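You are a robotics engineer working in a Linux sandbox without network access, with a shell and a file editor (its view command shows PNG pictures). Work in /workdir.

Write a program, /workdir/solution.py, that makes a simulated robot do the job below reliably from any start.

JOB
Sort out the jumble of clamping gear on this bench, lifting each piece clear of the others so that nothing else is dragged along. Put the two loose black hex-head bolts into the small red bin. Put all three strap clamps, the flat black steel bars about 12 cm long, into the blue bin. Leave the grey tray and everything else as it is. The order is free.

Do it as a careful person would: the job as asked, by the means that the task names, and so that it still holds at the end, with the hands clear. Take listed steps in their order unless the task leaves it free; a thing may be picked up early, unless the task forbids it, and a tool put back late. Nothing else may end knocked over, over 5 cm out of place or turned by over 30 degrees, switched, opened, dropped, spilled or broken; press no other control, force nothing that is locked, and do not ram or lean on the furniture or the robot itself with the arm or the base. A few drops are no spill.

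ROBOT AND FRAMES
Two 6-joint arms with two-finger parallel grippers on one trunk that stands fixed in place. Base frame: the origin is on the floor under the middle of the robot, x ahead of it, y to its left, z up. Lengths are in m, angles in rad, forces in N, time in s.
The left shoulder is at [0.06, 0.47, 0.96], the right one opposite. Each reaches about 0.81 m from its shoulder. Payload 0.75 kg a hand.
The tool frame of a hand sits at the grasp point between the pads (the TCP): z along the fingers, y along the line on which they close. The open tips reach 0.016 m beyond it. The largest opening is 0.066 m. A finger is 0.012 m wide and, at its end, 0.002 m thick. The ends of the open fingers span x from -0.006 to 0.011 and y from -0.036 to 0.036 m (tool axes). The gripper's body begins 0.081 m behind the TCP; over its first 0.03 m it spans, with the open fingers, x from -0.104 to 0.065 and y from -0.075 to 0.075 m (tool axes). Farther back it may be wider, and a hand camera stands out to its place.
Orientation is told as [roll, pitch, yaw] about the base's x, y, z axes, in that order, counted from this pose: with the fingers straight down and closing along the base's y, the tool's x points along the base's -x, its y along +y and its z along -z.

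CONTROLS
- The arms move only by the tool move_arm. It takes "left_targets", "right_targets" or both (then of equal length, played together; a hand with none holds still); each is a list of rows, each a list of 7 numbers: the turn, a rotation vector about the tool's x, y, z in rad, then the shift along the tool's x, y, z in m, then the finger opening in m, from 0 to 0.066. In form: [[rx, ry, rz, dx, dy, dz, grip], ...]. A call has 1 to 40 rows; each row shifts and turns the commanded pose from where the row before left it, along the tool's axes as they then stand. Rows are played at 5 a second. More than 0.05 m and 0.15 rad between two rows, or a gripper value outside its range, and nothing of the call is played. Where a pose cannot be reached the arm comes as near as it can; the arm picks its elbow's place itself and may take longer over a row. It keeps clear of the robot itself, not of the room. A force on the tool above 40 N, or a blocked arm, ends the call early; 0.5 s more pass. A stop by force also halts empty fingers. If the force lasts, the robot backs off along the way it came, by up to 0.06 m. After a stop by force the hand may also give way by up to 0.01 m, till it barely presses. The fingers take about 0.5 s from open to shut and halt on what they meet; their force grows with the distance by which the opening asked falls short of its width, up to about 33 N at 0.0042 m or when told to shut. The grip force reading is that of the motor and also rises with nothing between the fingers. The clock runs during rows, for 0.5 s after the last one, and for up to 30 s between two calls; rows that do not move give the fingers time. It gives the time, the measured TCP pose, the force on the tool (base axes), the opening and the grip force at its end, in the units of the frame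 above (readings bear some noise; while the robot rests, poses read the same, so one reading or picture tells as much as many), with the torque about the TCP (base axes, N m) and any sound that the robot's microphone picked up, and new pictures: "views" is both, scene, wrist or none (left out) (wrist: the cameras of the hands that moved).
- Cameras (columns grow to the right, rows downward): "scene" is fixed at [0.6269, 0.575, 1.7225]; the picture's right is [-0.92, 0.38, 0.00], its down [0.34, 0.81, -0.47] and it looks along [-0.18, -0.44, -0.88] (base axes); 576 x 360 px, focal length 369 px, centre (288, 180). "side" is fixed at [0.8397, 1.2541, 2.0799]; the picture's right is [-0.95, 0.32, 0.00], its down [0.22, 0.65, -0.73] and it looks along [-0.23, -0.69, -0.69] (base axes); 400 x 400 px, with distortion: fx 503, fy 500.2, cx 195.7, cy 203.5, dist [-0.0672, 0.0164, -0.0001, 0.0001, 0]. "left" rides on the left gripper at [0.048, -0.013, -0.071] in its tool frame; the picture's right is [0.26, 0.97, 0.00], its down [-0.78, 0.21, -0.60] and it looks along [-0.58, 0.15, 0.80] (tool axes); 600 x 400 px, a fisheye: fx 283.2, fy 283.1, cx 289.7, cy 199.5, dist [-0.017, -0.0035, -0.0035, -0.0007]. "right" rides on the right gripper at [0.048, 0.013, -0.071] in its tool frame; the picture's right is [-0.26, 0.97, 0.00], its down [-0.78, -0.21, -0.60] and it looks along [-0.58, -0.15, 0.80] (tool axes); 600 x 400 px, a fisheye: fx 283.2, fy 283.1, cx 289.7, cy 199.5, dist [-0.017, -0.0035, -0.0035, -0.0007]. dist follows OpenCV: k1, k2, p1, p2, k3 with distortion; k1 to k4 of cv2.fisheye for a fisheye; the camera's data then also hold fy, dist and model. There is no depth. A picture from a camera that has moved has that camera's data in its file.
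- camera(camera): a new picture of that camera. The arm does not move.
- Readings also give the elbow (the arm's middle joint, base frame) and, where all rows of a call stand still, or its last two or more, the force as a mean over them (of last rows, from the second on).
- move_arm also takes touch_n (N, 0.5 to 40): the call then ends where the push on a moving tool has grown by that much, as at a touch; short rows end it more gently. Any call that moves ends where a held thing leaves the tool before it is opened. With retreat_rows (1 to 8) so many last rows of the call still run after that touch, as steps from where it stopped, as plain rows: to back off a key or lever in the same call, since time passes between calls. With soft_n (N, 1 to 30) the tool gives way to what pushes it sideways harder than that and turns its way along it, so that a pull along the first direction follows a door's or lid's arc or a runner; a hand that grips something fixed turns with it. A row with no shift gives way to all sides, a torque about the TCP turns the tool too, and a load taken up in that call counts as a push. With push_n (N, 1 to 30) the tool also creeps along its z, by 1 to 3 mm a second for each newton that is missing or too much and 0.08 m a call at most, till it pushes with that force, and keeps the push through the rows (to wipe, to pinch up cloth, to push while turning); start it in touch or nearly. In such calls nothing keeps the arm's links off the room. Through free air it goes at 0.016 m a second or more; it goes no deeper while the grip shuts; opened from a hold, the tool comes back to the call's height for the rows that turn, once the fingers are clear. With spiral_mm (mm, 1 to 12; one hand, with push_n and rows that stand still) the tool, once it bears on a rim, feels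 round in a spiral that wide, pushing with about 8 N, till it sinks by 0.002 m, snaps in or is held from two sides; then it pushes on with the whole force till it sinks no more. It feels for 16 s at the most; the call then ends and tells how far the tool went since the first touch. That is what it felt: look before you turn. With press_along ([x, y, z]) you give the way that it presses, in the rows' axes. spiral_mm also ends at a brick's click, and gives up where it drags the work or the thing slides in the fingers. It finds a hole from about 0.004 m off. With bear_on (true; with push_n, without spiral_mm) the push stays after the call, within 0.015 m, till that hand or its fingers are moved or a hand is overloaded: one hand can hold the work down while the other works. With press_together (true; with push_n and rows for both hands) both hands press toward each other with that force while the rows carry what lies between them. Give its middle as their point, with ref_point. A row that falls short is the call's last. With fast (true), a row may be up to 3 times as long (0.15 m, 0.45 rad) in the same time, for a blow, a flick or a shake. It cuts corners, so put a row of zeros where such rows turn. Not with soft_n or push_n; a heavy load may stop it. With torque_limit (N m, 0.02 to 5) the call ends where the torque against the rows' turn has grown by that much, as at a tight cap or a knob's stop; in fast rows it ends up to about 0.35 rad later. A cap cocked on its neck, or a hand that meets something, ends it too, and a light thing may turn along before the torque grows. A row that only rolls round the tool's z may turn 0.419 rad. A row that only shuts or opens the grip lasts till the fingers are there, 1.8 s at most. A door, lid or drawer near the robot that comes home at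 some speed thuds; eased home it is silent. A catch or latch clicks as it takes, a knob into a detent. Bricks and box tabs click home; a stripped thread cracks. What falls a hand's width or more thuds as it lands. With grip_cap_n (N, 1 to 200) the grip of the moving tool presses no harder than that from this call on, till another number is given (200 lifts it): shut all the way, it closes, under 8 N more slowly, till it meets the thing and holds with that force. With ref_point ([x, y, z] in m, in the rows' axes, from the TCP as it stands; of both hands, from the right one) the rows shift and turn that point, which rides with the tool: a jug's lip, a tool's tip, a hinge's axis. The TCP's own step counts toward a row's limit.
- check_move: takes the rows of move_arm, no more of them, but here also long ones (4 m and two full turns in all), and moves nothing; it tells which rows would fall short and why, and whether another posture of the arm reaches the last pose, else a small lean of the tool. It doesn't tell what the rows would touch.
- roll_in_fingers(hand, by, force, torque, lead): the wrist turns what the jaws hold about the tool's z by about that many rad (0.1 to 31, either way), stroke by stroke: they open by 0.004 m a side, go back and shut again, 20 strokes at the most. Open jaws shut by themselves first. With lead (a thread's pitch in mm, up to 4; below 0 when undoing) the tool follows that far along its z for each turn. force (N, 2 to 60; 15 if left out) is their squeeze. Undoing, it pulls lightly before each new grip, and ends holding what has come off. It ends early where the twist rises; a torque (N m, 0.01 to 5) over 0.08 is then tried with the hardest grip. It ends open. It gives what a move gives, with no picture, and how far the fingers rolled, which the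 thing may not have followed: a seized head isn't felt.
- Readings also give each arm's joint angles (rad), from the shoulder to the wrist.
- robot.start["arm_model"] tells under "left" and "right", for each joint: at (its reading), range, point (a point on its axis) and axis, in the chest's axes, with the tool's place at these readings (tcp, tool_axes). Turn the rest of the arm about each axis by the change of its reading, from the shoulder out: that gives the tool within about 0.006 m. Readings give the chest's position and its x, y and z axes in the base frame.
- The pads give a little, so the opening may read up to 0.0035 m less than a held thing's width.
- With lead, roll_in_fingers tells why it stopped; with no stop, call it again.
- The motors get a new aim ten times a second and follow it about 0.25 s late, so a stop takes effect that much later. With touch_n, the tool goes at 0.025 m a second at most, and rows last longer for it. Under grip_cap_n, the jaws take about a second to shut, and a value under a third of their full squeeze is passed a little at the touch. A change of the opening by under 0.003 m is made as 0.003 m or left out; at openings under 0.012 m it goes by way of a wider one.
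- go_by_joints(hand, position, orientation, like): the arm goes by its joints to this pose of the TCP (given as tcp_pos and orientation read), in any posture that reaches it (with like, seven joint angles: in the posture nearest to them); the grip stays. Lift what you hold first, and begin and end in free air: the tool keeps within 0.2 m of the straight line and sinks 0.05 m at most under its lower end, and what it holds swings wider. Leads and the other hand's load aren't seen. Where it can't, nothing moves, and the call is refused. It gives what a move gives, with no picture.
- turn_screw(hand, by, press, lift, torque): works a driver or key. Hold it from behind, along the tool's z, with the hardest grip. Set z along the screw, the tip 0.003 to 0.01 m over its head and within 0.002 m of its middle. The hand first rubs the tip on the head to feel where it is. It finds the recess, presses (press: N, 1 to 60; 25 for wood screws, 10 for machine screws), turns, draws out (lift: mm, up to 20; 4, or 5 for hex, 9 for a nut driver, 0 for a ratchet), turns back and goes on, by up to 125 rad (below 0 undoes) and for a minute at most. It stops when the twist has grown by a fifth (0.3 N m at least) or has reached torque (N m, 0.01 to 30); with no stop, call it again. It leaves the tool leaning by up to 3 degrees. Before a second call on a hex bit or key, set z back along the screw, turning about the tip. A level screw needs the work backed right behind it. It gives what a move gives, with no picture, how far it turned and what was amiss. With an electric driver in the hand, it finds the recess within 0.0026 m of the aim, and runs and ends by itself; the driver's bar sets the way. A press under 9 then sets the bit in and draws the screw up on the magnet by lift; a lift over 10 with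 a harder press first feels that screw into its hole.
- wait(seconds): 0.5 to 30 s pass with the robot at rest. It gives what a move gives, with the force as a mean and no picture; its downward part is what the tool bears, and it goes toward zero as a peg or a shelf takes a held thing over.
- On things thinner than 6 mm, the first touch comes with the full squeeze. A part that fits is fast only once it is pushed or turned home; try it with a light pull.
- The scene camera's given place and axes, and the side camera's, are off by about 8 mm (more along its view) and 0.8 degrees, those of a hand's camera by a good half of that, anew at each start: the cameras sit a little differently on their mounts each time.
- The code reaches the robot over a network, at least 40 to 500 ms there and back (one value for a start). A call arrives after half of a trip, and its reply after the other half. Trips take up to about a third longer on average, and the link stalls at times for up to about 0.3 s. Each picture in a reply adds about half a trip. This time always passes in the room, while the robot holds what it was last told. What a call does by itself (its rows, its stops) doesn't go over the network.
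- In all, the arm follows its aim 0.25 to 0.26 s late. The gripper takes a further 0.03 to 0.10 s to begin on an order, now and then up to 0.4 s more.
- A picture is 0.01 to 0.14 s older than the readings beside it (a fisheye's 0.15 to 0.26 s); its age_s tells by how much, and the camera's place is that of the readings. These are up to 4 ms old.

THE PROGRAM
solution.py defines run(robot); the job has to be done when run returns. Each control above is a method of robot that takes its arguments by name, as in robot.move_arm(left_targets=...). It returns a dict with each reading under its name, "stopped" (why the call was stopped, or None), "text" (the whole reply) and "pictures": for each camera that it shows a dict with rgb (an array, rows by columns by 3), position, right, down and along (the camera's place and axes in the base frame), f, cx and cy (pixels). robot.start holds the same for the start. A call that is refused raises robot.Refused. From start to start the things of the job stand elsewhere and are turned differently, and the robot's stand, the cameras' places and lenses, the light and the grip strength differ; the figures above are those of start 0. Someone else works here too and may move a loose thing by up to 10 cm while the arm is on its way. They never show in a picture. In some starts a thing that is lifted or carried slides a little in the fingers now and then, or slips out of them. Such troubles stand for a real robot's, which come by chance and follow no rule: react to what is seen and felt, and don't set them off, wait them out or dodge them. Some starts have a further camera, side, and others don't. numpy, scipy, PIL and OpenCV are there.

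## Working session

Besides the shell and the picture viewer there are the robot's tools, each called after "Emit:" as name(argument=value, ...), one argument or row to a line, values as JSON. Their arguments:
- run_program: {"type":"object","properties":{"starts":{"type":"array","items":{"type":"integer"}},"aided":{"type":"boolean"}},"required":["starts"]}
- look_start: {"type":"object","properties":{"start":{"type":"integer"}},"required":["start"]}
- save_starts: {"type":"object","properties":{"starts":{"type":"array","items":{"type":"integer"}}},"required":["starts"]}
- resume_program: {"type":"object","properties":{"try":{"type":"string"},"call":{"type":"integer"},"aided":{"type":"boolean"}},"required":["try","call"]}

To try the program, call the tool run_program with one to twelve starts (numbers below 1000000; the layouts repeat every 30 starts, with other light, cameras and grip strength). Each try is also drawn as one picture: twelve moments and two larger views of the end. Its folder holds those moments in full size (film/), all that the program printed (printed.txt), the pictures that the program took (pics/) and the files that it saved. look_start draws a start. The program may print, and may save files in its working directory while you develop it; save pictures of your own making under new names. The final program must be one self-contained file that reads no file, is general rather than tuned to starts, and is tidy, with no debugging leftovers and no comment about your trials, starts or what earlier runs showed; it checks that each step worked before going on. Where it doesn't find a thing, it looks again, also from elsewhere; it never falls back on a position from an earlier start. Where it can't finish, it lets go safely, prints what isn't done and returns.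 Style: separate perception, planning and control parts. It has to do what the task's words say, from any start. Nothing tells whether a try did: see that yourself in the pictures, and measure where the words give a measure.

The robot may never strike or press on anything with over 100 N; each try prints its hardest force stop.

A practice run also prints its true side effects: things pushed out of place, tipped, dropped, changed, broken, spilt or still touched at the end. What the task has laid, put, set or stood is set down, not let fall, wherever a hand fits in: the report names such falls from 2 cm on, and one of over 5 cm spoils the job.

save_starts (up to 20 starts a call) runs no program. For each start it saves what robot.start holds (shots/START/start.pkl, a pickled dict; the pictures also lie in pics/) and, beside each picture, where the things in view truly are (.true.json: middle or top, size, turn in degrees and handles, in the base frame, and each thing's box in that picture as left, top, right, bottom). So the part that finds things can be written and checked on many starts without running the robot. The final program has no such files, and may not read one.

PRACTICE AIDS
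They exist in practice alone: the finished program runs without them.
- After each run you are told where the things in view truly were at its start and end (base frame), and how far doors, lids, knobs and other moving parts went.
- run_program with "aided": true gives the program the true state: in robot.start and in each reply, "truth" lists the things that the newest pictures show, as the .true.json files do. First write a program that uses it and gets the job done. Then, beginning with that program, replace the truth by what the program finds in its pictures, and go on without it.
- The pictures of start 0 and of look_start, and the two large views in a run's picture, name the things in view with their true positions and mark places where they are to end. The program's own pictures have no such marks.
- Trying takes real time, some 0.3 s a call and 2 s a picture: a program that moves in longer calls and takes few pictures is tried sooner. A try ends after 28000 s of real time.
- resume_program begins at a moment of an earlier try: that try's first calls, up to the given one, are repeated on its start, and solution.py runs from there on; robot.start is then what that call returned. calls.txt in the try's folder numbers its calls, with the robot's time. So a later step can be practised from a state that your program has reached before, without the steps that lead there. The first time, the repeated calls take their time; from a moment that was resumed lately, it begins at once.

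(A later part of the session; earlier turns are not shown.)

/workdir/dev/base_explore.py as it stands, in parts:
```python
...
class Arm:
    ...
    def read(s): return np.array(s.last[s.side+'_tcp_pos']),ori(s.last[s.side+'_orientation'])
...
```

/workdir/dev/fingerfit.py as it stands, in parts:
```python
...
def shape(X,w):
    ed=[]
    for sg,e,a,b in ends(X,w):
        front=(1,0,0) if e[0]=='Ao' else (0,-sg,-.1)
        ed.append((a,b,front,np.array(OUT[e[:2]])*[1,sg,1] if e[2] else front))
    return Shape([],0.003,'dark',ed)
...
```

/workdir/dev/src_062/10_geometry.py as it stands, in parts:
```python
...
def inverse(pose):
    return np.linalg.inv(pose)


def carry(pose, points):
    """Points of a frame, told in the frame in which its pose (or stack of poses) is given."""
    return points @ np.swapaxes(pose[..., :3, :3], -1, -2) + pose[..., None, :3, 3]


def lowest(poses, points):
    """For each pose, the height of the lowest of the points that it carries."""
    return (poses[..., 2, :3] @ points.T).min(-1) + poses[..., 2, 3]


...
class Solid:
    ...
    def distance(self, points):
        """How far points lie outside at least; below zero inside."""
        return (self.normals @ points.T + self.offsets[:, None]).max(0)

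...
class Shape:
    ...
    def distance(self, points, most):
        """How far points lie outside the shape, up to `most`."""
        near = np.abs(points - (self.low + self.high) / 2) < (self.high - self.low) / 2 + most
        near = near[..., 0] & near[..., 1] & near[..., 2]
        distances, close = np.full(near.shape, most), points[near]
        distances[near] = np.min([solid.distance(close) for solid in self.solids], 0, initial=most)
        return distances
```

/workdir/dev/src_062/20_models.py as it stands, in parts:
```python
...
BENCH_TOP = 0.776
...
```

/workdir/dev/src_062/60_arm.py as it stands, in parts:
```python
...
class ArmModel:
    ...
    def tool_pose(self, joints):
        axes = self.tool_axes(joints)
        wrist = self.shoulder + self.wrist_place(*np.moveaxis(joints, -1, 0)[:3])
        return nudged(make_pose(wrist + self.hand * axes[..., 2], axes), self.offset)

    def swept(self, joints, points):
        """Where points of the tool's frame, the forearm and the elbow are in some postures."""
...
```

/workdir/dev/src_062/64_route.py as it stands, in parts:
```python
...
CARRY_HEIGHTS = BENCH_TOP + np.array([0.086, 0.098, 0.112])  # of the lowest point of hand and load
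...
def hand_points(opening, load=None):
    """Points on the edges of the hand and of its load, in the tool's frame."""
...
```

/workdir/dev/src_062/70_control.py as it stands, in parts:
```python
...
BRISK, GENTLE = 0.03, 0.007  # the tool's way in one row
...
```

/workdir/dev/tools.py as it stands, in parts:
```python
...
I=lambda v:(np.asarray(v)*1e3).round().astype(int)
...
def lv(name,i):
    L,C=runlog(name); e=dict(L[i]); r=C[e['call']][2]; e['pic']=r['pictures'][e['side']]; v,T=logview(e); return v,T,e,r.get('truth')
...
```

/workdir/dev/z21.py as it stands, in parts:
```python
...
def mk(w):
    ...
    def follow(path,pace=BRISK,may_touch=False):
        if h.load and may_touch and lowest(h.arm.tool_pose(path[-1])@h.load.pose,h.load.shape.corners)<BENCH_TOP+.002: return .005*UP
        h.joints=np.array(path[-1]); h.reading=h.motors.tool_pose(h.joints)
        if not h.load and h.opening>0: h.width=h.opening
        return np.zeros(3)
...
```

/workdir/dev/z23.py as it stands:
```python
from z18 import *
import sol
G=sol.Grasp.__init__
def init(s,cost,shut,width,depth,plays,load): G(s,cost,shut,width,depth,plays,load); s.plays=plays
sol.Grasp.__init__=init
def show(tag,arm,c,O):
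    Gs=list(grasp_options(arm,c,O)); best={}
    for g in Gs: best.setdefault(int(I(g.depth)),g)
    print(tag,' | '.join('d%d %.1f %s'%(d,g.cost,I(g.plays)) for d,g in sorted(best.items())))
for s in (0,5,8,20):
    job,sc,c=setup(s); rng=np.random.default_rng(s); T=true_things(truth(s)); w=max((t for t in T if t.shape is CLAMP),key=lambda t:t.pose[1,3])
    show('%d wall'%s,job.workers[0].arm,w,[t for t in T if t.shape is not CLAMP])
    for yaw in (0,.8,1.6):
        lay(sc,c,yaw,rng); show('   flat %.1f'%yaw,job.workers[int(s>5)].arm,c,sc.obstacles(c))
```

```bash
cd /workdir/dev && export OMP_NUM_THREADS=1 && python3 - <<'E'
s=open('z21.py').read()
s=s.replace("""        h.joints=np.array(path[-1]);""","""        if h.load and len(path)>12 and cur[0]>='093':
            P=np.array(path); T=h.arm.tool_pose(P); pts=hand_points(h.width,h.load); sw=h.arm.swept(P,pts)
            gap=sc.tray.shape.bulk.distance(carry(inverse(sc.tray.pose),sw.reshape(-1,3)),.08).reshape(sw.shape[:2])
            for i in range(0,len(P),max(1,len(P)//24)):
                k=gap[i].argmin()
                print('     ',i,np.round(P[i],2),'tcp',I(T[i,:3,3]),'tilt %.2f'%np.arccos(-T[i,2,2]),'low %d'%(1e3*(sw[i,:,2].min()-BENCH_TOP)),'gap %d'%(1e3*gap[i].min()),'pt',k,'of',len(pts))
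        h.joints=np.array(path[-1]);""")
open('z23.py','w').write(s)
E
PYTHONPATH=/workdir/dev:$PYTHONPATH timeout 560 python3 z23.py 065_start299 103 2>&1 | cut -c1-170 | sed -n '/^089/,$p'; cat ../src/60_arm.py
```

```text
089_left off 1 mm 0.00 
093_left off 2 mm 0.01 
  carry 0.0 [-3  2 15] 7.8 [679 180 809] -70 z[0.18 0.18 0.97] | bin [657 145 776] 100 beam [ 543 -191  776] -119 ['[629 137 796] 121', '[648 168 796] 119']
      0 [-0.94  1.1   0.66  0.35  1.27  2.07] tcp [462  26 857] tilt 0.39 low 44 gap 15 pt 583 of 638
      1 [-0.94  1.1   0.64  0.37  1.21  2.04] tcp [473  13 865] tilt 0.44 low 55 gap 21 pt 551 of 638
      2 [-0.94  1.1   0.63  0.39  1.14  2.01] tcp [484   1 874] tilt 0.49 low 61 gap 31 pt 570 of 638
      3 [-0.94  1.1   0.61  0.4   1.08  1.97] tcp [493 -11 884] tilt 0.55 low 68 gap 40 pt 572 of 638
      4 [-0.94  1.1   0.6   0.42  1.01  1.94] tcp [502 -24 895] tilt 0.61 low 77 gap 49 pt 574 of 638
      5 [-0.94  1.1   0.58  0.44  0.95  1.91] tcp [511 -36 907] tilt 0.68 low 87 gap 57 pt 576 of 638
      6 [-0.94  1.1   0.57  0.45  0.88  1.88] tcp [518 -47 921] tilt 0.74 low 98 gap 65 pt 578 of 638
      7 [-0.94  1.1   0.55  0.47  0.82  1.85] tcp [524 -59 935] tilt 0.81 low 111 gap 76 pt 539 of 638
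      8 [-0.94  1.1   0.55  0.47  0.82  1.85] tcp [524 -59 935] tilt 0.81 low 111 gap 76 pt 539 of 638
      9 [-0.94  1.1   0.55  0.47  0.82  1.85] tcp [524 -59 935] tilt 0.81 low 111 gap 76 pt 539 of 638
      10 [-0.94  1.1   0.55  0.47  0.82  1.85] tcp [524 -59 935] tilt 0.81 low 111 gap 76 pt 539 of 638
      11 [-0.97  1.1   0.55  0.47  0.82  1.84] tcp [509 -72 935] tilt 0.81 low 111 gap 78 pt 578 of 638
      12 [-1.    1.1   0.55  0.48  0.82  1.84] tcp [493 -85 935] tilt 0.81 low 111 gap 78 pt 539 of 638
      13 [-1.03  1.1   0.55  0.48  0.82  1.84] tcp [476 -98 935] tilt 0.81 low 111 gap 76 pt 539 of 638
      14 [-1.06  1.1   0.55  0.47  0.82  1.84] tcp [ 459 -111  935] tilt 0.81 low 111 gap 77 pt 539 of 638
      15 [-1.09  1.1   0.55  0.48  0.8   1.84] tcp [ 442 -124  935] tilt 0.82 low 111 gap 77 pt 539 of 638
      16 [-1.07  1.1   0.56  0.46  0.8   1.78] tcp [ 448 -120  933] tilt 0.81 low 112 gap 77 pt 539 of 638
      17 [-1.06  1.1   0.56  0.45  0.79  1.71] tcp [ 455 -116  931] tilt 0.81 low 112 gap 77 pt 539 of 638
      18 [-1.04  1.1   0.57  0.44  0.78  1.65] tcp [ 461 -111  929] tilt 0.81 low 112 gap 77 pt 539 of 638
      19 [-1.03  1.1   0.58  0.42  0.77  1.59] tcp [ 468 -107  926] tilt 0.80 low 112 gap 77 pt 539 of 638
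      20 [-1.01  1.1   0.58  0.41  0.76  1.53] tcp [ 474 -102  923] tilt 0.80 low 112 gap 77 pt 539 of 638
      21 [-1.    1.1   0.59  0.4   0.75  1.47] tcp [480 -98 920] tilt 0.80 low 111 gap 77 pt 539 of 638
      22 [-0.99  1.1   0.6   0.38  0.74  1.41] tcp [486 -93 919] tilt 0.79 low 111 gap 77 pt 541 of 638
      23 [-0.97  1.1   0.59  0.36  0.74  1.35] tcp [493 -89 922] tilt 0.79 low 111 gap 77 pt 541 of 638
      24 [-0.96  1.1   0.58  0.34  0.75  1.3 ] tcp [499 -85 925] tilt 0.79 low 111 gap 77 pt 541 of 638
      25 [-0.94  1.1   0.57  0.32  0.75  1.25] tcp [506 -81 928] tilt 0.79 low 111 gap 77 pt 541 of 638
      26 [-0.93  1.1   0.56  0.3   0.76  1.2 ] tcp [512 -77 931] tilt 0.79 low 112 gap 77 pt 541 of 638
      27 [-0.91  1.1   0.55  0.29  0.75  1.14] tcp [519 -73 933] tilt 0.80 low 111 gap 77 pt 541 of 638
      28 [-0.9   1.1   0.55  0.28  0.73  1.07] tcp [527 -71 936] tilt 0.82 low 111 gap 77 pt 541 of 638
      29 [-0.89  1.1   0.55  0.27  0.7   1.01] tcp [535 -68 938] tilt 0.84 low 111 gap 77 pt 541 of 638
      30 [-0.87  1.1   0.55  0.26  0.68  0.94] tcp [543 -65 940] tilt 0.85 low 111 gap 77 pt 541 of 638
      31 [-0.86  1.1   0.55  0.22  0.74  0.91] tcp [542 -52 930] tilt 0.78 low 97 gap 63 pt 541 of 638
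      32 [-0.84  1.1   0.55  0.21  0.72  0.85] tcp [550 -49 932] tilt 0.80 low 97 gap 63 pt 541 of 638
      33 [-0.83  1.1   0.55  0.19  0.71  0.79] tcp [557 -45 935] tilt 0.82 low 97 gap 63 pt 541 of 638
      34 [-0.82  1.1   0.56  0.18  0.69  0.73] tcp [564 -42 937] tilt 0.83 low 97 gap 63 pt 541 of 638
      35 [-0.81  1.1   0.55  0.16  0.72  0.71] tcp [563 -35 932] tilt 0.79 low 91 gap 56 pt 541 of 638
096_left off 14 mm 0.13 
  carry 0.0 [ 0  1 15] 7.5 [677 180 803] -69 | bin [657 145 776] 100 beam [ 543 -191  776] -119 ['[629 137 796] 121', '[648 168 796] 119']
      0 [-0.79  1.11  0.54 -0.04  0.75  0.91] tcp [556 -40 923] tilt 0.75 low 78 gap 43 pt 541 of 638
      3 [-0.79  1.11  0.54 -0.04  0.75  0.91] tcp [556 -40 923] tilt 0.75 low 78 gap 43 pt 541 of 638
      6 [-0.81  1.11  0.55 -0.04  0.76  0.91] tcp [544 -49 920] tilt 0.74 low 75 gap 40 pt 541 of 638
      9 [-0.82  1.11  0.56 -0.06  0.59  0.93] tcp [553 -70 940] tilt 0.90 low 97 gap 63 pt 541 of 638
      12 [-0.85  1.11  0.55 -0.06  0.6   0.93] tcp [535 -85 940] tilt 0.89 low 98 gap 63 pt 541 of 638
      15 [-0.88  1.11  0.54 -0.05  0.63  0.93] tcp [516 -99 940] tilt 0.87 low 98 gap 63 pt 541 of 638
      18 [-0.9   1.11  0.55 -0.06  0.55  0.93] tcp [ 510 -116  952] tilt 0.95 low 111 gap 77 pt 541 of 638
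      21 [-0.94  1.11  0.55 -0.06  0.54  0.93] tcp [ 492 -130  952] tilt 0.96 low 111 gap 77 pt 541 of 638
      24 [-0.88  1.11  0.55 -0.15  0.59  0.8 ] tcp [ 512 -108  945] tilt 0.91 low 98 gap 63 pt 541 of 638
      27 [-0.83  1.11  0.55 -0.22  0.61  0.7 ] tcp [529 -90 942] tilt 0.90 low 91 gap 56 pt 541 of 638
      30 [-0.82  1.11  0.55 -0.22  0.79  0.63] tcp [514 -71 919] tilt 0.73 low 64 gap 30 pt 541 of 638
      33 [-0.82  1.11  0.55 -0.21  0.99  0.58] tcp [489 -47 895] tilt 0.53 low 41 gap 36 pt 540 of 638
      36 [-0.82  1.11  0.56 -0.2   1.2   0.53] tcp [463 -20 879] tilt 0.33 low 29 gap 28 pt 541 of 638
      39 [-0.82  1.11  0.56 -0.2   1.4   0.48] tcp [436  10 871] tilt 0.17 low 27 gap 6 pt 637 of 638
      42 [-0.81  1.11  0.56 -0.19  1.6   0.44] tcp [409  42 871] tilt 0.18 low 35 gap 8 pt 567 of 638
      45 [-0.81  1.11  0.57 -0.18  1.81  0.39] tcp [385  74 880] tilt 0.35 low 55 gap 26 pt 567 of 638
      48 [-0.81  1.11  0.57 -0.17  2.01  0.34] tcp [363 105 896] tilt 0.54 low 86 gap 51 pt 552 of 638
      51 [-0.78  1.11  0.58 -0.21  2.11  0.2 ] tcp [355 123 906] tilt 0.66 low 91 gap 57 pt 538 of 638
      54 [-0.75  1.11  0.56 -0.25  2.13  0.08] tcp [362 126 913] tilt 0.66 low 97 gap 63 pt 538 of 638
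      57 [-0.72  1.11  0.56 -0.28  2.12 -0.04] tcp [368 130 913] tilt 0.67 low 97 gap 63 pt 538 of 638
      60 [-0.7   1.11  0.56 -0.31  2.12 -0.15] tcp [375 134 914] tilt 0.67 low 98 gap 63 pt 538 of 638
      63 [-0.67  1.11  0.57 -0.34  2.11 -0.27] tcp [381 138 914] tilt 0.68 low 97 gap 63 pt 538 of 638
      66 [-0.64  1.11  0.57 -0.37  2.1  -0.38] tcp [388 142 915] tilt 0.69 low 97 gap 63 pt 538 of 638
      69 [-0.61  1.11  0.55 -0.38  2.01 -0.46] tcp [410 136 910] tilt 0.59 low 97 gap 63 pt 538 of 638
      72 [-0.59  1.11  0.55 -0.41  2.   -0.57] tcp [417 141 911] tilt 0.60 low 97 gap 63 pt 538 of 638
      75 [-0.56  1.11  0.55 -0.44  1.99 -0.68] tcp [424 146 911] tilt 0.61 low 97 gap 63 pt 565 of 638
      78 [-0.53  1.11  0.56 -0.47  1.98 -0.79] tcp [431 151 912] tilt 0.63 low 98 gap 65 pt 577 of 638
      81 [-0.5   1.11  0.56 -0.49  1.97 -0.9 ] tcp [438 157 913] tilt 0.64 low 97 gap 70 pt 574 of 638
      84 [-0.48  1.11  0.54 -0.5   1.87 -0.96] tcp [462 153 909] tilt 0.58 low 97 gap 67 pt 574 of 638
      87 [-0.45  1.11  0.55 -0.53  1.87 -1.06] tcp [470 160 911] tilt 0.60 low 97 gap 69 pt 573 of 638
      90 [-0.42  1.11  0.55 -0.56  1.86 -1.17] tcp [477 167 912] tilt 0.62 low 98 gap 71 pt 572 of 638
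      93 [-0.39  1.11  0.55 -0.58  1.81 -1.24] tcp [493 170 911] tilt 0.61 low 97 gap 72 pt 571 of 638
099_left off 15 mm 0.06 
  carry 0.0 [ 0  1 15] 6.1 [690 182 809] -70 z[0.18 0.18 0.97] | bin [657 145 776] 100 beam [ 543 -191  776] -119 ['[629 137 796] 121', '[648 168 796] 119']
      0 [-0.38  1.13  0.51 -0.55  1.88 -1.23] tcp [492 177 916] tilt 0.62 low 101 gap 78 pt 571 of 638
      1 [-0.38  1.13  0.51 -0.55  1.88 -1.23] tcp [492 177 916] tilt 0.62 low 101 gap 78 pt 571 of 638
      2 [-0.37  1.13  0.52 -0.57  1.82 -1.26] tcp [503 173 913] tilt 0.62 low 98 gap 73 pt 572 of 638
      3 [-0.37  1.13  0.52 -0.58  1.75 -1.22] tcp [515 167 910] tilt 0.61 low 96 gap 69 pt 573 of 638
      4 [-0.37  1.14  0.52 -0.58  1.68 -1.18] tcp [527 160 907] tilt 0.60 low 94 gap 65 pt 575 of 638
      5 [-0.37  1.14  0.52 -0.59  1.62 -1.15] tcp [539 155 905] tilt 0.59 low 93 gap 62 pt 557 of 638
      6 [-0.36  1.14  0.52 -0.59  1.55 -1.11] tcp [552 149 905] tilt 0.60 low 93 gap 61 pt 558 of 638
      7 [-0.36  1.14  0.52 -0.6   1.48 -1.07] tcp [565 145 904] tilt 0.61 low 94 gap 60 pt 559 of 638
      8 [-0.36  1.14  0.52 -0.61  1.41 -1.03] tcp [578 140 905] tilt 0.63 low 96 gap 62 pt 560 of 638
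      9 [-0.36  1.14  0.52 -0.61  1.34 -0.99] tcp [591 137 906] tilt 0.65 low 96 gap 61 pt 540 of 638
      10 [-0.36  1.14  0.52 -0.62  1.27 -0.95] tcp [604 134 908] tilt 0.68 low 96 gap 62 pt 540 of 638
      11 [-0.36  1.14  0.52 -0.63  1.2  -0.91] tcp [618 131 911] tilt 0.71 low 97 gap 63 pt 540 of 638
      12 [-0.35  1.14  0.54 -0.66  1.2  -0.96] tcp [618 134 907] tilt 0.73 low 97 gap 63 pt 540 of 638
      13 [-0.34  1.14  0.55 -0.69  1.19 -1.01] tcp [621 136 906] tilt 0.76 low 97 gap 64 pt 556 of 638
      14 [-0.32  1.14  0.54 -0.72  1.19 -1.08] tcp [625 139 912] tilt 0.78 low 100 gap 71 pt 555 of 638
      15 [-0.31  1.14  0.53 -0.74  1.19 -1.14] tcp [629 142 917] tilt 0.81 low 102 gap 77 pt 555 of 638
      16 [-0.3   1.15  0.53 -0.77  1.17 -1.2 ] tcp [634 144 917] tilt 0.83 low 100 gap 80 pt 0 of 638
      17 [-0.29  1.16  0.53 -0.8   1.16 -1.26] tcp [639 147 917] tilt 0.86 low 97 gap 80 pt 0 of 638
      18 [-0.28  1.16  0.54 -0.83  1.13 -1.31] tcp [647 151 920] tilt 0.89 low 97 gap 80 pt 0 of 638
      19 [-0.27  1.16  0.54 -0.86  1.1  -1.35] tcp [656 155 921] tilt 0.92 low 97 gap 80 pt 0 of 638
      20 [-0.25  1.17  0.54 -0.88  1.07 -1.4 ] tcp [665 160 923] tilt 0.95 low 97 gap 80 pt 0 of 638
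      21 [-0.24  1.17  0.54 -0.91  1.04 -1.46] tcp [674 165 925] tilt 0.98 low 97 gap 80 pt 0 of 638
      22 [-0.23  1.17  0.55 -0.93  1.   -1.51] tcp [683 171 926] tilt 1.01 low 97 gap 80 pt 0 of 638
      23 [-0.22  1.17  0.55 -0.95  0.97 -1.56] tcp [693 178 928] tilt 1.03 low 97 gap 80 pt 0 of 638
      24 [-0.21  1.18  0.55 -0.97  0.93 -1.62] tcp [703 186 929] tilt 1.06 low 97 gap 80 pt 0 of 638
      25 [-0.21  1.18  0.55 -0.94  0.96 -1.66] tcp [697 187 924] tilt 1.03 low 93 gap 80 pt 0 of 638
      26 [-0.21  1.18  0.55 -0.92  0.99 -1.71] tcp [691 188 919] tilt 0.99 low 89 gap 80 pt 0 of 638
      27 [-0.21  1.18  0.55 -0.89  1.02 -1.76] tcp [686 190 914] tilt 0.96 low 85 gap 80 pt 0 of 638
103_left off 9 mm 0.12 
  carry 0.0 [ 1  0 14] 6.2 [680 158 807] -59 z[0.17 0.09 0.98] | bin [661 123 776] 101 beam [ 543 -192  776] -119 ['[633 116 796] 121', '[652 147 796] 119']
# --------------------------------------------------------------------------------------
# Planning: what an arm reaches
# --------------------------------------------------------------------------------------

SWIVEL, UPPER, ELBOW = range(3)
STRETCHED = 0.8  # elbow bend under which the joints' friction reads as a large force
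EASY_ELBOW = 0.55  # a load is carried with that much bend, where the hand can make up for it
FOREARM_POINTS = box((-0.02, 0.02), (-0.033, 0.033), np.linspace(0.06, 0.26, 9))
ELBOW_POINTS = np.array([(x - 0.05, y, 0.02) for x, y in ring(0.062, 16)])


class ArmModel:
    """Joints in order: swivel, upper arm, elbow, forearm roll, wrist bend, tool roll.

    Upper arm and elbow lower the tool as they grow. offset is the twist that leads from
    the tool's pose by the joints to its true pose.
    """

    def __init__(self, start, side):
        model = start["arm_model"][side]
        shoulder, elbow, wrist = np.array(model["point"])[[1, 3, 5]]
        self.shoulder, self.offset = shoulder + start["chest position"], np.zeros(6)
        self.upper, self.fore, self.hand = (
            np.linalg.norm(v) for v in (elbow - shoulder, wrist - elbow, model["tcp"] - wrist))
        ahead = np.cross(model["axis"][1], UP)
        crank = np.arctan2((elbow - shoulder) @ ahead, (elbow - shoulder) @ UP) - model["at"][1]
        self.limits = np.delete(np.array(model["range"]), 2, axis=0)
        self.limits[UPPER] = 0.2, self.limits[UPPER, 1] + crank  # chucks hang behind the shoulders
        self.limits[ELBOW] = 0.27, self.limits[ELBOW, 1] - crank  # a straight elbow locks
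        self.limits[4, 0] = 0.2  # a straight wrist would make both rolls swing

    def joints(self, poses):
        """The joint angles for tool poses, with the elbow up. Out of reach, it is straight."""
        poses = nudged(poses, -self.offset)
        wrist = poses[..., :3, 3] - self.hand * poses[..., :3, 2] - self.shoulder
        x, y, z = np.moveaxis(wrist, -1, 0)
        excess = (wrist ** 2).sum(-1) - self.upper ** 2 - self.fore ** 2
        elbow = angle_of(excess / (2 * self.upper * self.fore))
        upper = (np.arctan2(np.hypot(x, y), z)
                 - np.arctan2(self.fore * np.sin(elbow), self.upper + self.fore * np.cos(elbow)))
        return self.with_wrist(np.arctan2(y, x), upper, elbow, poses[..., :3, :3])

    @staticmethod
    def with_wrist(swivel, upper, elbow, axes):
        """The three given joint angles, followed by the three that give the tool these axes."""
        r = about(1, -upper - elbow) @ about(2, -swivel) @ axes
        return np.stack([swivel, upper, elbow, np.arctan2(r[..., 1, 2], r[..., 0, 2]),
                         angle_of(r[..., 2, 2]), np.arctan2(r[..., 2, 1], -r[..., 2, 0])], -1)

    @staticmethod
    def tool_axes(joints):
        swivel, upper, elbow, roll, bend, twist = np.moveaxis(joints, -1, 0)
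        return (about(2, swivel) @ about(1, upper + elbow)
                @ about(2, roll) @ about(1, bend) @ about(2, twist))

    def wrist_place(self, swivel, upper, elbow):
        """Where the wrist is, seen from the shoulder."""
        links = self.upper * about(1, upper) + self.fore * about(1, upper + elbow)
        return (about(2, swivel) @ links)[..., 2]

    def tool_pose(self, joints):
        axes = self.tool_axes(joints)
        wrist = self.shoulder + self.wrist_place(*np.moveaxis(joints, -1, 0)[:3])
        return nudged(make_pose(wrist + self.hand * axes[..., 2], axes), self.offset)

    def swept(self, joints, points):
        """Where points of the tool's frame, the forearm and the elbow are in some postures."""
        swivel, upper, elbow = np.moveaxis(joints, -1, 0)[:3]
        upper_arm, forearm = about(2, swivel) @ about(1, np.array([upper, upper + elbow]))
        place = self.shoulder + self.upper * upper_arm[..., 2]
        return np.concatenate([carry(self.tool_pose(joints), points),
                               carry(make_pose(place, forearm), FOREARM_POINTS),
                               carry(make_pose(place, upper_arm), ELBOW_POINTS)], -2)

    def leeway(self, joints):
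        """The angle that is left to the nearest end of a joint's range."""
        return np.minimum(joints - self.limits[:, 0], self.limits[:, 1] - joints).min(-1)

    def strain(self, joints):
        """A cost for postures near the ends of the arm's reach; infinite beyond them."""
        leeway = self.leeway(joints)
        stretch = np.maximum((STRETCHED + 0.05, 0.5) - joints[..., ELBOW, None], 0) ** 2 @ (3, 70)
        return np.where(leeway > 0, np.maximum(1 - leeway / 0.2, 0) ** 2 + stretch, np.inf)

    def hand_in_plane(self, joints):
        """From the wrist to the tool in the arm's plane, as a complex number: up, and outward."""
        axes = about(2, -joints[..., SWIVEL]) @ self.tool_axes(joints)
        return self.hand * (axes[..., 2, 2] + 1j * axes[..., 0, 2])

    def leaning(self, joints, upper, elbow, lean):
        """A posture with another upper arm and elbow, and the hand turned in the arm's plane."""
        swivel = joints[..., SWIVEL]
        axes = about(2, swivel) @ about(1, lean) @ about(2, -swivel) @ self.tool_axes(joints)
        return self.with_wrist(swivel, upper, elbow, axes)

    def with_upper_arm(self, joints, least):
        """The same tool position with the upper arm's angle kept above least; the hand leans."""
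        upper, elbow, hand = joints[..., UPPER], joints[..., ELBOW], self.hand_in_plane(joints)
        held = np.maximum(upper, least)
        span = (self.upper * (np.exp(1j * upper) - np.exp(1j * held))
                + self.fore * np.exp(1j * (upper + elbow)) + hand)
        cosine = (self.fore ** 2 + abs(span) ** 2 - abs(hand) ** 2) / (2 * self.fore * abs(span))
        slope = np.angle(span) % (2 * np.pi) - angle_of(cosine)
        lean = np.angle((span - self.fore * np.exp(1j * slope)) / hand)
        leaning = self.leaning(joints, held, slope - held, lean)
        return np.where((held > upper)[..., None], leaning, joints)

    def with_elbow(self, joints, least):
        """The same tool position with the elbow's bend kept above least; the hand swings aside."""
        swivel, upper, elbow = np.moveaxis(joints, -1, 0)[:3]
        bent, axes = np.maximum(elbow, least), self.tool_axes(joints)
        tool = self.wrist_place(swivel, upper, elbow) + self.hand * axes[..., 2]
        x, y, z = np.moveaxis(tool, -1, 0)
        reach, _, height = np.moveaxis(self.wrist_place(0.0, upper, bent), -1, 0)
        cosine = ((reach ** 2 + x ** 2 + y ** 2 + (z - height) ** 2 - self.hand ** 2)
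                  / (2 * reach * np.hypot(x, y)))
        bearing = np.arctan2(y, x)
        swivel = bearing + np.copysign(angle_of(cosine), swivel - bearing)
        swing = np.cross(axes[..., 2], unit(tool - self.wrist_place(swivel, upper, bent)))
        swing = unit(swing) * np.arcsin(np.linalg.norm(swing, axis=-1, keepdims=True).clip(0, 1))
        return self.with_wrist(swivel, upper, bent, turn(swing) @ axes)

    def raised(self, joints, heights):
        """The tool lifted by the elbow. Where that would come too straight, the hand leans out."""
        upper, elbow, hand = joints[..., UPPER], joints[..., ELBOW], self.hand_in_plane(joints)
        wanted = np.cos(upper + elbow) + heights / self.fore
        slope = np.maximum(angle_of(wanted), upper + np.minimum(elbow, EASY_ELBOW))
        rest = (wanted - np.cos(slope)) * self.fore
        lean = angle_of((hand.real + rest) / abs(hand)) - np.angle(hand) % (2 * np.pi)
        return self.leaning(joints, upper, slope - upper, lean * (rest > 1e-6))

    def stepped(self, path):
        """A path on which a stretched arm moves its upper arm and elbow in turn, rising first.

        Moved against each other there, their friction would add up to a stop on force.
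        """
        steps = np.diff(path, axis=0)
        opposed = ((steps[:, UPPER] * steps[:, ELBOW] < -1e-6)
                   & (np.minimum(path[1:, ELBOW], path[:-1, ELBOW]) < STRETCHED))
        parts, first = [path[:1]], 0
        while first < len(steps):
            last = first + 1
            while (opposed[first] and last < len(steps) and opposed[last]
                   and abs(path[last + 1, ELBOW] - path[first, ELBOW]) < 0.17):
                last += 1
            if opposed[first]:
                middle = (path[first] + path[last]) / 2
                top = np.minimum(path[first], path[last])
                axes = self.tool_axes(middle)
                parts.append([self.with_wrist(middle[SWIVEL], top[UPPER], top[ELBOW], axes)])
            parts.append(path[last:last + 1])
            first = last
        return np.concatenate(parts)
```

```bash
cd /workdir; cat dev/f3.sh; cat dev/fake.py; cat src/68_grasp.py | sed -n 60,163p
```

```text
#!/bin/bash
# f3.sh mode starts... : harness on two cores
cd /workdir; dev/build.sh dev/sol.py; cd dev; export OMP_NUM_THREADS=1; m=$1; shift
echo "$@" | xargs -n1 -P2 python3 fake.py $m 2>&1 | sort -n -s -k1,1
"""kinematic harness: real Job logic + planners, perfect perception. usage: fake.py mode starts..."""
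from tools import *
import sol,time,io,contextlib
PC=sol.plan_carry
LOOK=lambda job,w,rng,info:None
def sliding(job,w,rng,info):
    h=w.hand
    if h.load and h.load.shape.heavy:
        w.arm.offset=w.arm.offset+np.r_[rng.normal(size=3)*.0012,0,0,0]-np.r_[w.arm.offset[:3]*.15,0,0,0]
        moved=np.abs(info.get('q',0)-h.joints).max()>.05; info['q']=h.joints
        if moved and rng.random()<.5 and h.load.pose[2,3]<.026:
            h.load.pose=shifted(h.load.pose,-.005*h.pose[2,:3]); info['slides']=info.get('slides',0)+1; info['change']='slides %d'%info['slides']
def flat(job,w,rng,info):
    sc=job.scene; left=[c for c in sc.clamps if not lies_in(c,sc.blue_bin)]
    if len(left)==1 and not w.hand.load and 'flat' not in info and left[0].pose is not None:
        info['flat']=1; c=left[0]
        for _ in range(500):
            u=rng.random(); p=(1-u)*c.pose[:3,3]+u*sc.blue_bin.pose[:3,3]+np.r_[rng.normal(size=2)*.02,0]; yaw=rng.uniform(0,6.3)
            p=make_pose((*p[:2],BENCH_TOP),about(2,yaw))@CLAMP.lies[rng.integers(1,3)]
            if not lies_in(Thing('',CLAMP,p),sc.blue_bin) and all(a.shape.distance(carry(inverse(a.pose)@shifted(p,.004*UP),CLAMP.points),.01).min()>.002 for a in sc.known(c)): break
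        c.pose=p; info['change']='flat %s %s %d'%('tray' if lies_in(c,sc.tray) else 'bench',I((p-sc.tray.pose)[:2,3]),np.degrees(yaw))
class R:
    class Refused(Exception): pass
def simulate(s,change=None,verbose=False):
    r=R(); r.start=start(s%30 if s>69 else s); job=Job(r); sc=job.scene; A=true_things(truth(s%30)); info=dict(beam=1,q3=9,picks=0,bin=1,piece=1,lean=0,tilt=0,cost=[]); 
    rng=np.random.default_rng(s+1000)
    if change: info['change']=change(A,np.random.default_rng(s))
    def ff():
        for t in sc.fixtures+sc.pieces:
            a=next(a for a in A if a.shape is t.shape); A.remove(a); t.pose=a.pose
    sc.find_fixtures=ff
    for w in job.workers:
        def mk(w):
            h=w.hand
            def follow(path,pace=BRISK,may_touch=False):
                if h.load and may_touch and lowest(h.arm.tool_pose(path[-1])@h.load.pose,h.load.shape.corners)<BENCH_TOP+.002: return .005*UP
                p=dense(h.paced(path,pace)); h.joints=p[-1]; h.reading=h.motors.tool_pose(p[-1])
                if not h.load and h.opening>0: h.width=h.opening
                P=h.arm.swept(p,hand_points(h.width,h.load)); g=lambda t:t.shape.bulk.distance(carry(inverse(t.pose),P),.05).min(-1)
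                b=np.min([BEAM.distance(carry(inverse(shifted(B,np.r_[d,0])),P),.05).min(-1) for d in [(0,0)] for B in (sc.beam.pose,sc.beam.pose@SECOND_BEAM)],0)
                if b.min()<b[0]-.001: info[h.side]=min(info.get(h.side,1),b.min())
                info['chuck']=min(info.get('chuck',1),*[CHUCK.distance(carry(inverse(sc.beam.pose@c),P),.05).min() for _,c in BESIDE_BEAM[1:]])
                info['q3']=min(info['q3'],p[:,2].min()); info['bin']=min(info['bin'],g(sc.blue_bin).min(),g(sc.red_bin).min())
                for t in sc.pieces:
                    if lies_in(t,job.targets[t]) and h.load: info['piece']=min(info['piece'],g(t).min())
                if h.load: info['lean']=max(info['lean'],np.arccos((h.arm.tool_pose(p)@h.load.pose@inverse(h.load.lie))[:,2,2].min().clip(-1,1)))
                if verbose: print('  ',h.side,len(p),I(h.pose[:3,3]),I(p[-1]),I(b.min()))
                return np.zeros(3)
            def grip(o): h.opening=o; h.width=o or w.gw
            h.follow,h.grip=follow,grip; w.look=lambda:LOOK(job,w,rng,info); w.check_on=lambda p:None; tk=w.take; lg=w.let_go
            def take(p,g):
                if verbose: print('take',I(p.pose[:3,3]),(p.pose@g.pose)[2,:2],I([g.opening,g.depth]))
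                w.gw=g.width; info['picks']+=1; info['cost'].append(round(float(g.cost),1)); tk(p,g)
            def let_go(): info['tilt']=max(info['tilt'],np.arccos((h.pose@h.load.pose@inverse(h.load.lie))[2,2].clip(-1,1))); lg()
            w.take,w.let_go=take,let_go
            if change: w.camera.pose=nudged(w.camera.pose,np.random.default_rng(s).normal(size=6)*spread_of(.003,.04))
        mk(w)
    def pc(*a,**k):
        r=PC(*a,**k)
        if job.active.hand.load and (not info['cost'] or not isinstance(info['cost'][-1],str)): info['cost'].append('%.0f'%r[0] if r else '-')
        if job.active.hand.load and r is None and a[4].container.shape is not TRAY and k.get('duck')>.008:
            info['none']=info.get('none',0)+1; arm,q,load=a[:3]
            pickle.dump(dict(side=job.active.hand.side,layout=s%30,offset=arm.offset,joints=q,load=load.pose,lie=load.lie,width=a[3],things=[(t.name,t.pose) for t in sc.known()]),open('/workdir/dev/none/%d_%d.pkl'%(s,info['none']),'wb'))
        return r
    sol.plan_carry=pc
    o=io.StringIO(); t0=time.time()
    with contextlib.redirect_stdout(sys.stdout if verbose else o): job.run()
    print(s,'chuck',I(info['chuck']),'beam %d,%d q3 %.2f bin %d pc %d lean %.2f tilt %.2f'%(1e3*info.get('left',.05),1e3*info.get('right',.05),info['q3'],1e3*info['bin'],1e3*info['piece'],info['lean'],info['tilt']),''.join('>'+c if isinstance(c,str) else ' %.0f'%c for c in info['cost']),info.get('change',''),'%.0fs'%(time.time()-t0),*sorted({l[:42] for l in o.getvalue().splitlines()}),flush=True)
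    return job
def mover(shapes):
    def f(A,rng):
        tray=next(a for a in A if a.shape is TRAY); t=rng.choice([a for a in A if a.shape in shapes])
        for _ in range(200):
            d=np.r_[ring(rng.uniform(.03,.1),1,rng.uniform(0,6.3))[0],0]; p=shifted(t.pose,d); c=carry(p,t.shape.corners)-tray.pose[:3,3]
            if c[:,0].min()<-.103 or abs(c[:,1]).max()>.45: continue
            if all(a.shape.distance(carry(inverse(a.pose)@shifted(p,.004*UP),t.shape.points),.01).min()>.002 for a in A if a is not t): break
        else: return 'none'
        t.pose=p; return t.name[:9]+str(I(d[:2]))
    return f
def jitter(A,rng):
    for a in A: a.pose=nudged(a.pose,rng.normal(size=6)*np.array([.003,.003,0,0,0,.012])*(0 if a.shape in (CLAMP,BOLT,TRAY) else 1))
    return ''
def wall(dirs):
    def f(A,rng):
        tray=next(a for a in A if a.shape is TRAY); blue=next(a for a in A if a.shape is BLUE_BIN)
        for k,c in enumerate(a for a in A if a.shape is CLAMP): c.pose=blue.pose@make_pose((0,.04*(k-1),0))@CLAMP.lies[0]
        d=dirs[rng.integers(len(dirs))]; b=max((a for a in A if a.shape is BOLT),key=lambda a:a.pose[0,3]*d[0])
        yaw=np.pi/2*(d[1]==0 or (d[0]!=0 and rng.integers(2)))+np.pi*rng.integers(2)+rng.uniform(-.25,.25)
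        if rng.random()<.25: yaw=rng.uniform(0,6.3)
        p=make_pose(tray.pose[:3,3]+[rng.uniform(-.03,.03),rng.uniform(-.08,0),0],about(2,yaw))@BOLT.lies[0]; slack=rng.choice([.001,-.003,-.008])
        for ax in (0,1):
            v=np.eye(3)[ax]*d[ax]*.0005
            while d[ax] and (np.abs(carry(inverse(tray.pose)@shifted(p,v),BOLT.corners)[:,:2])<TRAY.half-WALL+slack).all(): p=shifted(p,v)
        b.pose=p; o=next(a for a in A if a.shape is BOLT and a is not b)
        if np.linalg.norm(o.pose[:3,3]-p[:3,3])<.06: o.pose=shifted(o.pose,(0,.09,0))
        return '%s %d'%(I((p-tray.pose)[:2,3]),np.degrees(yaw))
    return f
if __name__=='__main__':
    LOOK={'slide':sliding,'flat':flat}.get(sys.argv[1],LOOK)
    ch={'n':None,'slide':jitter,'flat':jitter,'j':jitter,'bin':mover([BLUE_BIN]),'red':mover([RED_BIN]),'piece':mover([CLAMP,BOLT]),'far':wall([(1,0),(1,0),(1,-1)]),'wall':wall([(-1,0),(0,-1),(-1,-1)])}[sys.argv[1]]
    for s in map(int,sys.argv[2:]): simulate(s,ch)
        stations, steep = (-0.015, 0, 0.015), 0.24  # a flat face tips under a sideways lean
    if shape.heavy and deepest > bottom:  # standing on its edge, it rises above the tray's rim
        tips += list(top - (0.016, 0.01, 0.007))
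    flip, pitch, roll, tip, station = combinations(
        (0, np.pi), np.linspace(-0.77, 0.77, 15), np.linspace(-steep, steep, 5), tips, stations)
    level = np.maximum(tip, bottom + 0.02 * roll ** 2) + TIP_BEYOND_GRIP  # one finger leans lower
    centres = waist.mean(0) * (1, 1, 0) + np.c_[station, 0 * tip, level]
    square = about(2, flip) @ FINGERS_DOWN @ about(1, pitch)
    shut, held = (make_pose(centres, axes) @ make_pose(-GRIP_POINT)
                  for axes in (about(0, roll) @ square, square))
    costs = (0.8 * pitch ** 2 + 0.7 * (roll / steep) ** 2 + 130 * (tip - deepest)
             + 70 * np.abs(station))
    return costs, top - tip, shut, held


def as_met(thing, piece):
    """A thing as it is to fingers at a piece: they cannot be on the other side of a thin wall."""
    if thing.shape.rank != CONTAINER:
        return thing
    shape = thing.shape.from_inside if lies_in(piece, thing) else thing.shape.from_outside
    return Thing(thing.name, shape, thing.pose)


def finger_room(poses, side, width, ground, obstacles):
    """For each tool pose, the cost of the room that one finger has, and the play to give it."""
    points = carry(poses[:, None], finger_points(side, width / 2 + PLAYS))
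    grounded = np.maximum(ground + 0.001 - points[..., 2].min(-1), 0)
    tightness = (crowding(points, obstacles).cumsum(-1) + 2 * (1 - PLAYS / PLAYS[-1]) ** 2
                 + (grounded / 0.004) ** 2)
    return tightness.min(-1), PLAYS[tightness.argmin(-1)]


def grasp_options(arm, piece, obstacles):
    """Grasps that the arm reaches and can lift from, best first, and few of each attitude."""
    frame = upright_frame(piece.pose)
    lie = inverse(frame) @ piece.pose
    width = np.ptp(carry(lie, piece.shape.waist)[:, 1])
    ground = frame[2, 3] + lowest(lie, piece.shape.corners)
    costs, depths, shut, held = holds_on(piece.shape, lie)
    poses = frame @ shut
    joints = arm.joints(poses)
    lifts = plumb_path(arm, poses, [0.025, 0.05], least_upper_for(piece.shape, joints[:, None]))
    costs = costs + arm.strain(joints) + arm.strain(lifts).max(-1)
    reached = np.isfinite(costs)
    costs, depths, poses, held, lifts = (v[reached] for v in (costs, depths, poses, held, lifts))

    plays, around = np.zeros((len(poses), 2)), [as_met(thing, piece) for thing in obstacles]
    for finger, side in enumerate((1, -1)):
        tightness, plays[:, finger] = finger_room(poses, side, width, ground, around)
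        costs += tightness
    costs[(depths < FIRM_DEPTH) & (plays[:, 0] == plays[:, 1])] = np.inf
    body = carry(np.concatenate([poses[:, None], arm.tool_pose(lifts[:, -1:])], 1), HAND.points)
    costs = costs + crowding(body, obstacles + [piece]).max(-1) + low_body_cost(poses)

    counts = collections.Counter()
    for i in np.argsort(costs):
        attitude = held[i, :3, :3].tobytes()
        counts[attitude] += 1
        if counts[attitude] <= 3:
            load = Load(piece, inverse(held[i]) @ lie, lie)
            yield Grasp(costs[i], inverse(piece.pose) @ poses[i], width, depths[i], plays[i], load)


def way_in(arm, piece, grasp, heights):
    """The postures at heights over a grasp: plumb along flat faces, else as the fingers lean."""
    pose = piece.pose @ grasp.pose
    up = UP if piece.shape.heavy else UP - pose[2, 1] * pose[:3, 1]
    return arm.joints(shifted(pose, np.outer(heights, up / up[2])))


def plan_lift(arm, pose, load, obstacles):
    """The way up from a grasp, which begins by drawing the piece away from its neighbours."""
    shifts = np.vstack([(0, 0), ring(0.004, 8), ring(0.008, 8)]) @ levelled(pose)[:3, :2].T
    points = carry(shifted(pose, shifts + 0.008 * UP), hand_points(0.02, load))
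    shift = shifts[np.argmin(crowding(points, obstacles) + 3 * np.abs(shifts).sum(1))]
    return plumb_path(arm, shifted(pose, shift), np.linspace(0.006, 0.05, 5),
                      least_upper_for(load.shape, arm.joints(pose)))


def plan_grasp(arm, now, piece, goal, obstacles, failed):
    """The grasp that serves best for the whole way of a piece to its Goal, or None."""
    best_cost, best, tried = np.inf, None, [grasp.pose for grasp in failed]
    for grasp in grasp_options(arm, piece, obstacles):
        good_enough = best_cost < grasp.cost + 0.35 * len(tried) + 1.2 < HOPELESS
        if good_enough or grasp.cost > min(best_cost, TOO_TIGHT):
            break
        pose = piece.pose @ grasp.pose
        eased = shifted(piece.pose, grasp.ease_out * pose[:3, 1] * (1, 1, 0))
        if any(within(grasp.pose, other, 0.012, 0.13) for other in tried):
            continue
        if grasp.ease_out and any(overlaps(piece.shape, eased, other) for other in obstacles):
            continue
        tried.append(grasp.pose)
        above = over(arm, pose, grasp.opening, obstacles)[-1]
        tightness = (crowding(arm.swept(above, hand_points(FULL_OPENING)), obstacles)
                     + arm.strain(above))
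        if tightness >= HOPELESS / 2:
            continue
        lifted = plan_lift(arm, pose, grasp.load, obstacles)[-1]
        if plan := plan_carry(arm, lifted, grasp.load, grasp.width, goal, obstacles):
            cost = grasp.cost + tightness + plan.cost + 0.05 * np.abs(above - now).sum()
            if cost < best_cost:
                best_cost, best = cost, grasp
    return best
```

```bash
cd /workdir/dev && python3 - <<'E'
s=open('fake.py').read()
s=s.replace("""                if verbose: print('  ',h.side,len(p)""","""                lv=lowest(h.arm.tool_pose(p),hand_points(h.width,h.load)); dip=np.minimum(np.minimum(np.maximum.accumulate(lv),np.maximum.accumulate(lv[::-1])[::-1]),CARRY_HEIGHTS[0])-lv
                if dip.max()>.008: info.setdefault('dips',[]).append('%s%d@%d'%('L' if h.load else 'e',1e3*dip.max(),1e3*(lv[dip.argmax()]-BENCH_TOP)))
                if pace==BRISK: info['tray']=min(info.get('tray',1),g(sc.tray).min())
                if verbose: print('  ',h.side,len(p)""")
s=s.replace("""    print(s,'chuck',I(info['chuck']),""","""    print(s,'tray',I(info['tray']),info.get('dips',''),'chuck',I(info['chuck']),""")
open('fake.py','w').write(s)
E
cd /workdir; (time dev/f3.sh j $(seq 120 149)) > dev/dip_before.txt 2>&1; cut -c1-200 dev/dip_before.txt
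```

```text
Still running in the background as job /tmp/bash_jobs.1000/17811ee16e88 (pid 9567).
```

```bash
cd /workdir; sed -E 's/chuck [0-9]+ //; s/ q3 [0-9.]+//; s/ lean [0-9.]+ tilt [0-9.]+//' dev/dip_before.txt | cut -c1-170
```

```text
120 tray 14  beam 19,24 bin 0 pc 8  0>4 0>3 4 0>4 2>3 2>3  52s
121 tray 14 ['e17@68', 'e17@67', 'L16@69'] beam 18,19 bin -1 pc 4  0>4 0>3 4 0>3 2>3 2>3  82s
122 tray 14 ['L8@52', 'e19@66', 'L18@52'] beam 5,26 bin 0 pc -1  0>7 0>7 4 0>6 2>3 2>3  149s
123 tray 13 ['e17@68'] beam 17,23 bin 1 pc 7  0>4 0>3 3 0>4 2>3 2>3  80s
124 tray 13 ['L20@53'] beam 19,23 bin 0 pc 3  1>4 0>4 4 0>5 2>3 2>3  88s
125 tray 14  beam 7,24 bin -2 pc 4  1>12 1>11 4 1>11 2>3 2>3  176s
126 tray 13  beam 23,28 bin 0 pc 6  1>3 0>2 4 0>4 2>3 2>2  47s
127 tray 14  beam 19,24 bin 1 pc 6  0>3 0>2 4 0>3 2>3 2>3  44s
128 tray 14  beam 18,22 bin 0 pc 0  2>9 1>6 4 1>5 2>3 2>3  71s
129 tray 13  chuck -13 beam 20,24 bin -1 pc 6  0>4 0>3 4 0>4 2>2 2>3  39s
130 tray 13 ['L14@71'] beam 25,21 bin 0 pc 7  0>4 0>3 3 0>2 2>3 2>2  35s
131 tray 13  beam 24,23 bin 0 pc 4  0>4 0>4 3 0>3 2>4 2>3  35s
132 tray 13  beam 19,20 bin 1 pc 8  0>5 0>4 3 0>3 2>3 2>3  38s
133 tray 14  beam 18,22 bin 0 pc 5  0>3 0>2 4 0>3 2>3 2>3  30s
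134 tray 14  beam 22,22 bin 1 pc 5  0>4 0>3 3 0>3 2>3 2>3  63s
135 tray 14  beam 17,20 bin 1 pc 1  0>5 0>4 3 0>6 2>4 2>4  123s
136 tray 13  beam 19,26 bin 1 pc 0  0>3 0>3 4 0>4 2>3 2>3  43s
137 tray 13 ['L8@77'] beam 16,26 bin -3 pc 5  0>8 0>8 4 0>8 2>3 2>3  162s
138 tray 14 ['L8@11'] beam 27,22 bin 1 pc 4  6>6 2>7 6 4 2>5 2>3 2>2  28s
139 tray 14  beam 19,22 bin -1 pc 2  1>4 0>6 4 0>5 2>3 2>3  89s
140 tray 13 ['L17@54', 'e21@64'] beam 25,26 bin 0 pc 6  0>3 0>3 4 0>3 2>3 2>2  29s
141 tray 13  beam 18,27 bin 0 pc 4  1>5 0>3 3 0>2 2>3 2>3  28s
142 tray 14 ['e9@76'] beam 18,22 bin -1 pc 5  0>3 0>3 3 0>4 2>3 2>3  66s
143 tray 13 ['L15@66', 'e30@55'] beam 15,25 bin 1 pc 1  2>8 1>7 4 2>6 2>3 2>3  121s
144 tray 13  beam 16,23 bin -1 pc 7  0>4 0>3 4 0>3 2>3 2>3  57s
145 tray 15  beam 14,25 bin 0 pc 3  1>7 0>4 4 1>4 2>3 2>3  66s
146 tray 13  beam 21,26 bin 1 pc 6  0>4 0>4 3 0>2 2>3 2>3  46s
147 tray 13  beam 27,26 bin 0 pc 4  0>4 0>3 3 0>3 2>3 2>3  29s
148 tray 14  beam 17,27 bin 0 pc 8  1>6 0>6 4 0>6 2>3 2>3  117s
149 tray 14 ['L15@70', 'L24@53', 'e28@57'] beam 14,25 bin -1 pc 1  1>8 1>7 3 1>6 2>2 2>2  113s

real	18m30.870s
user	32m28.017s
sys	1m9.145s
```

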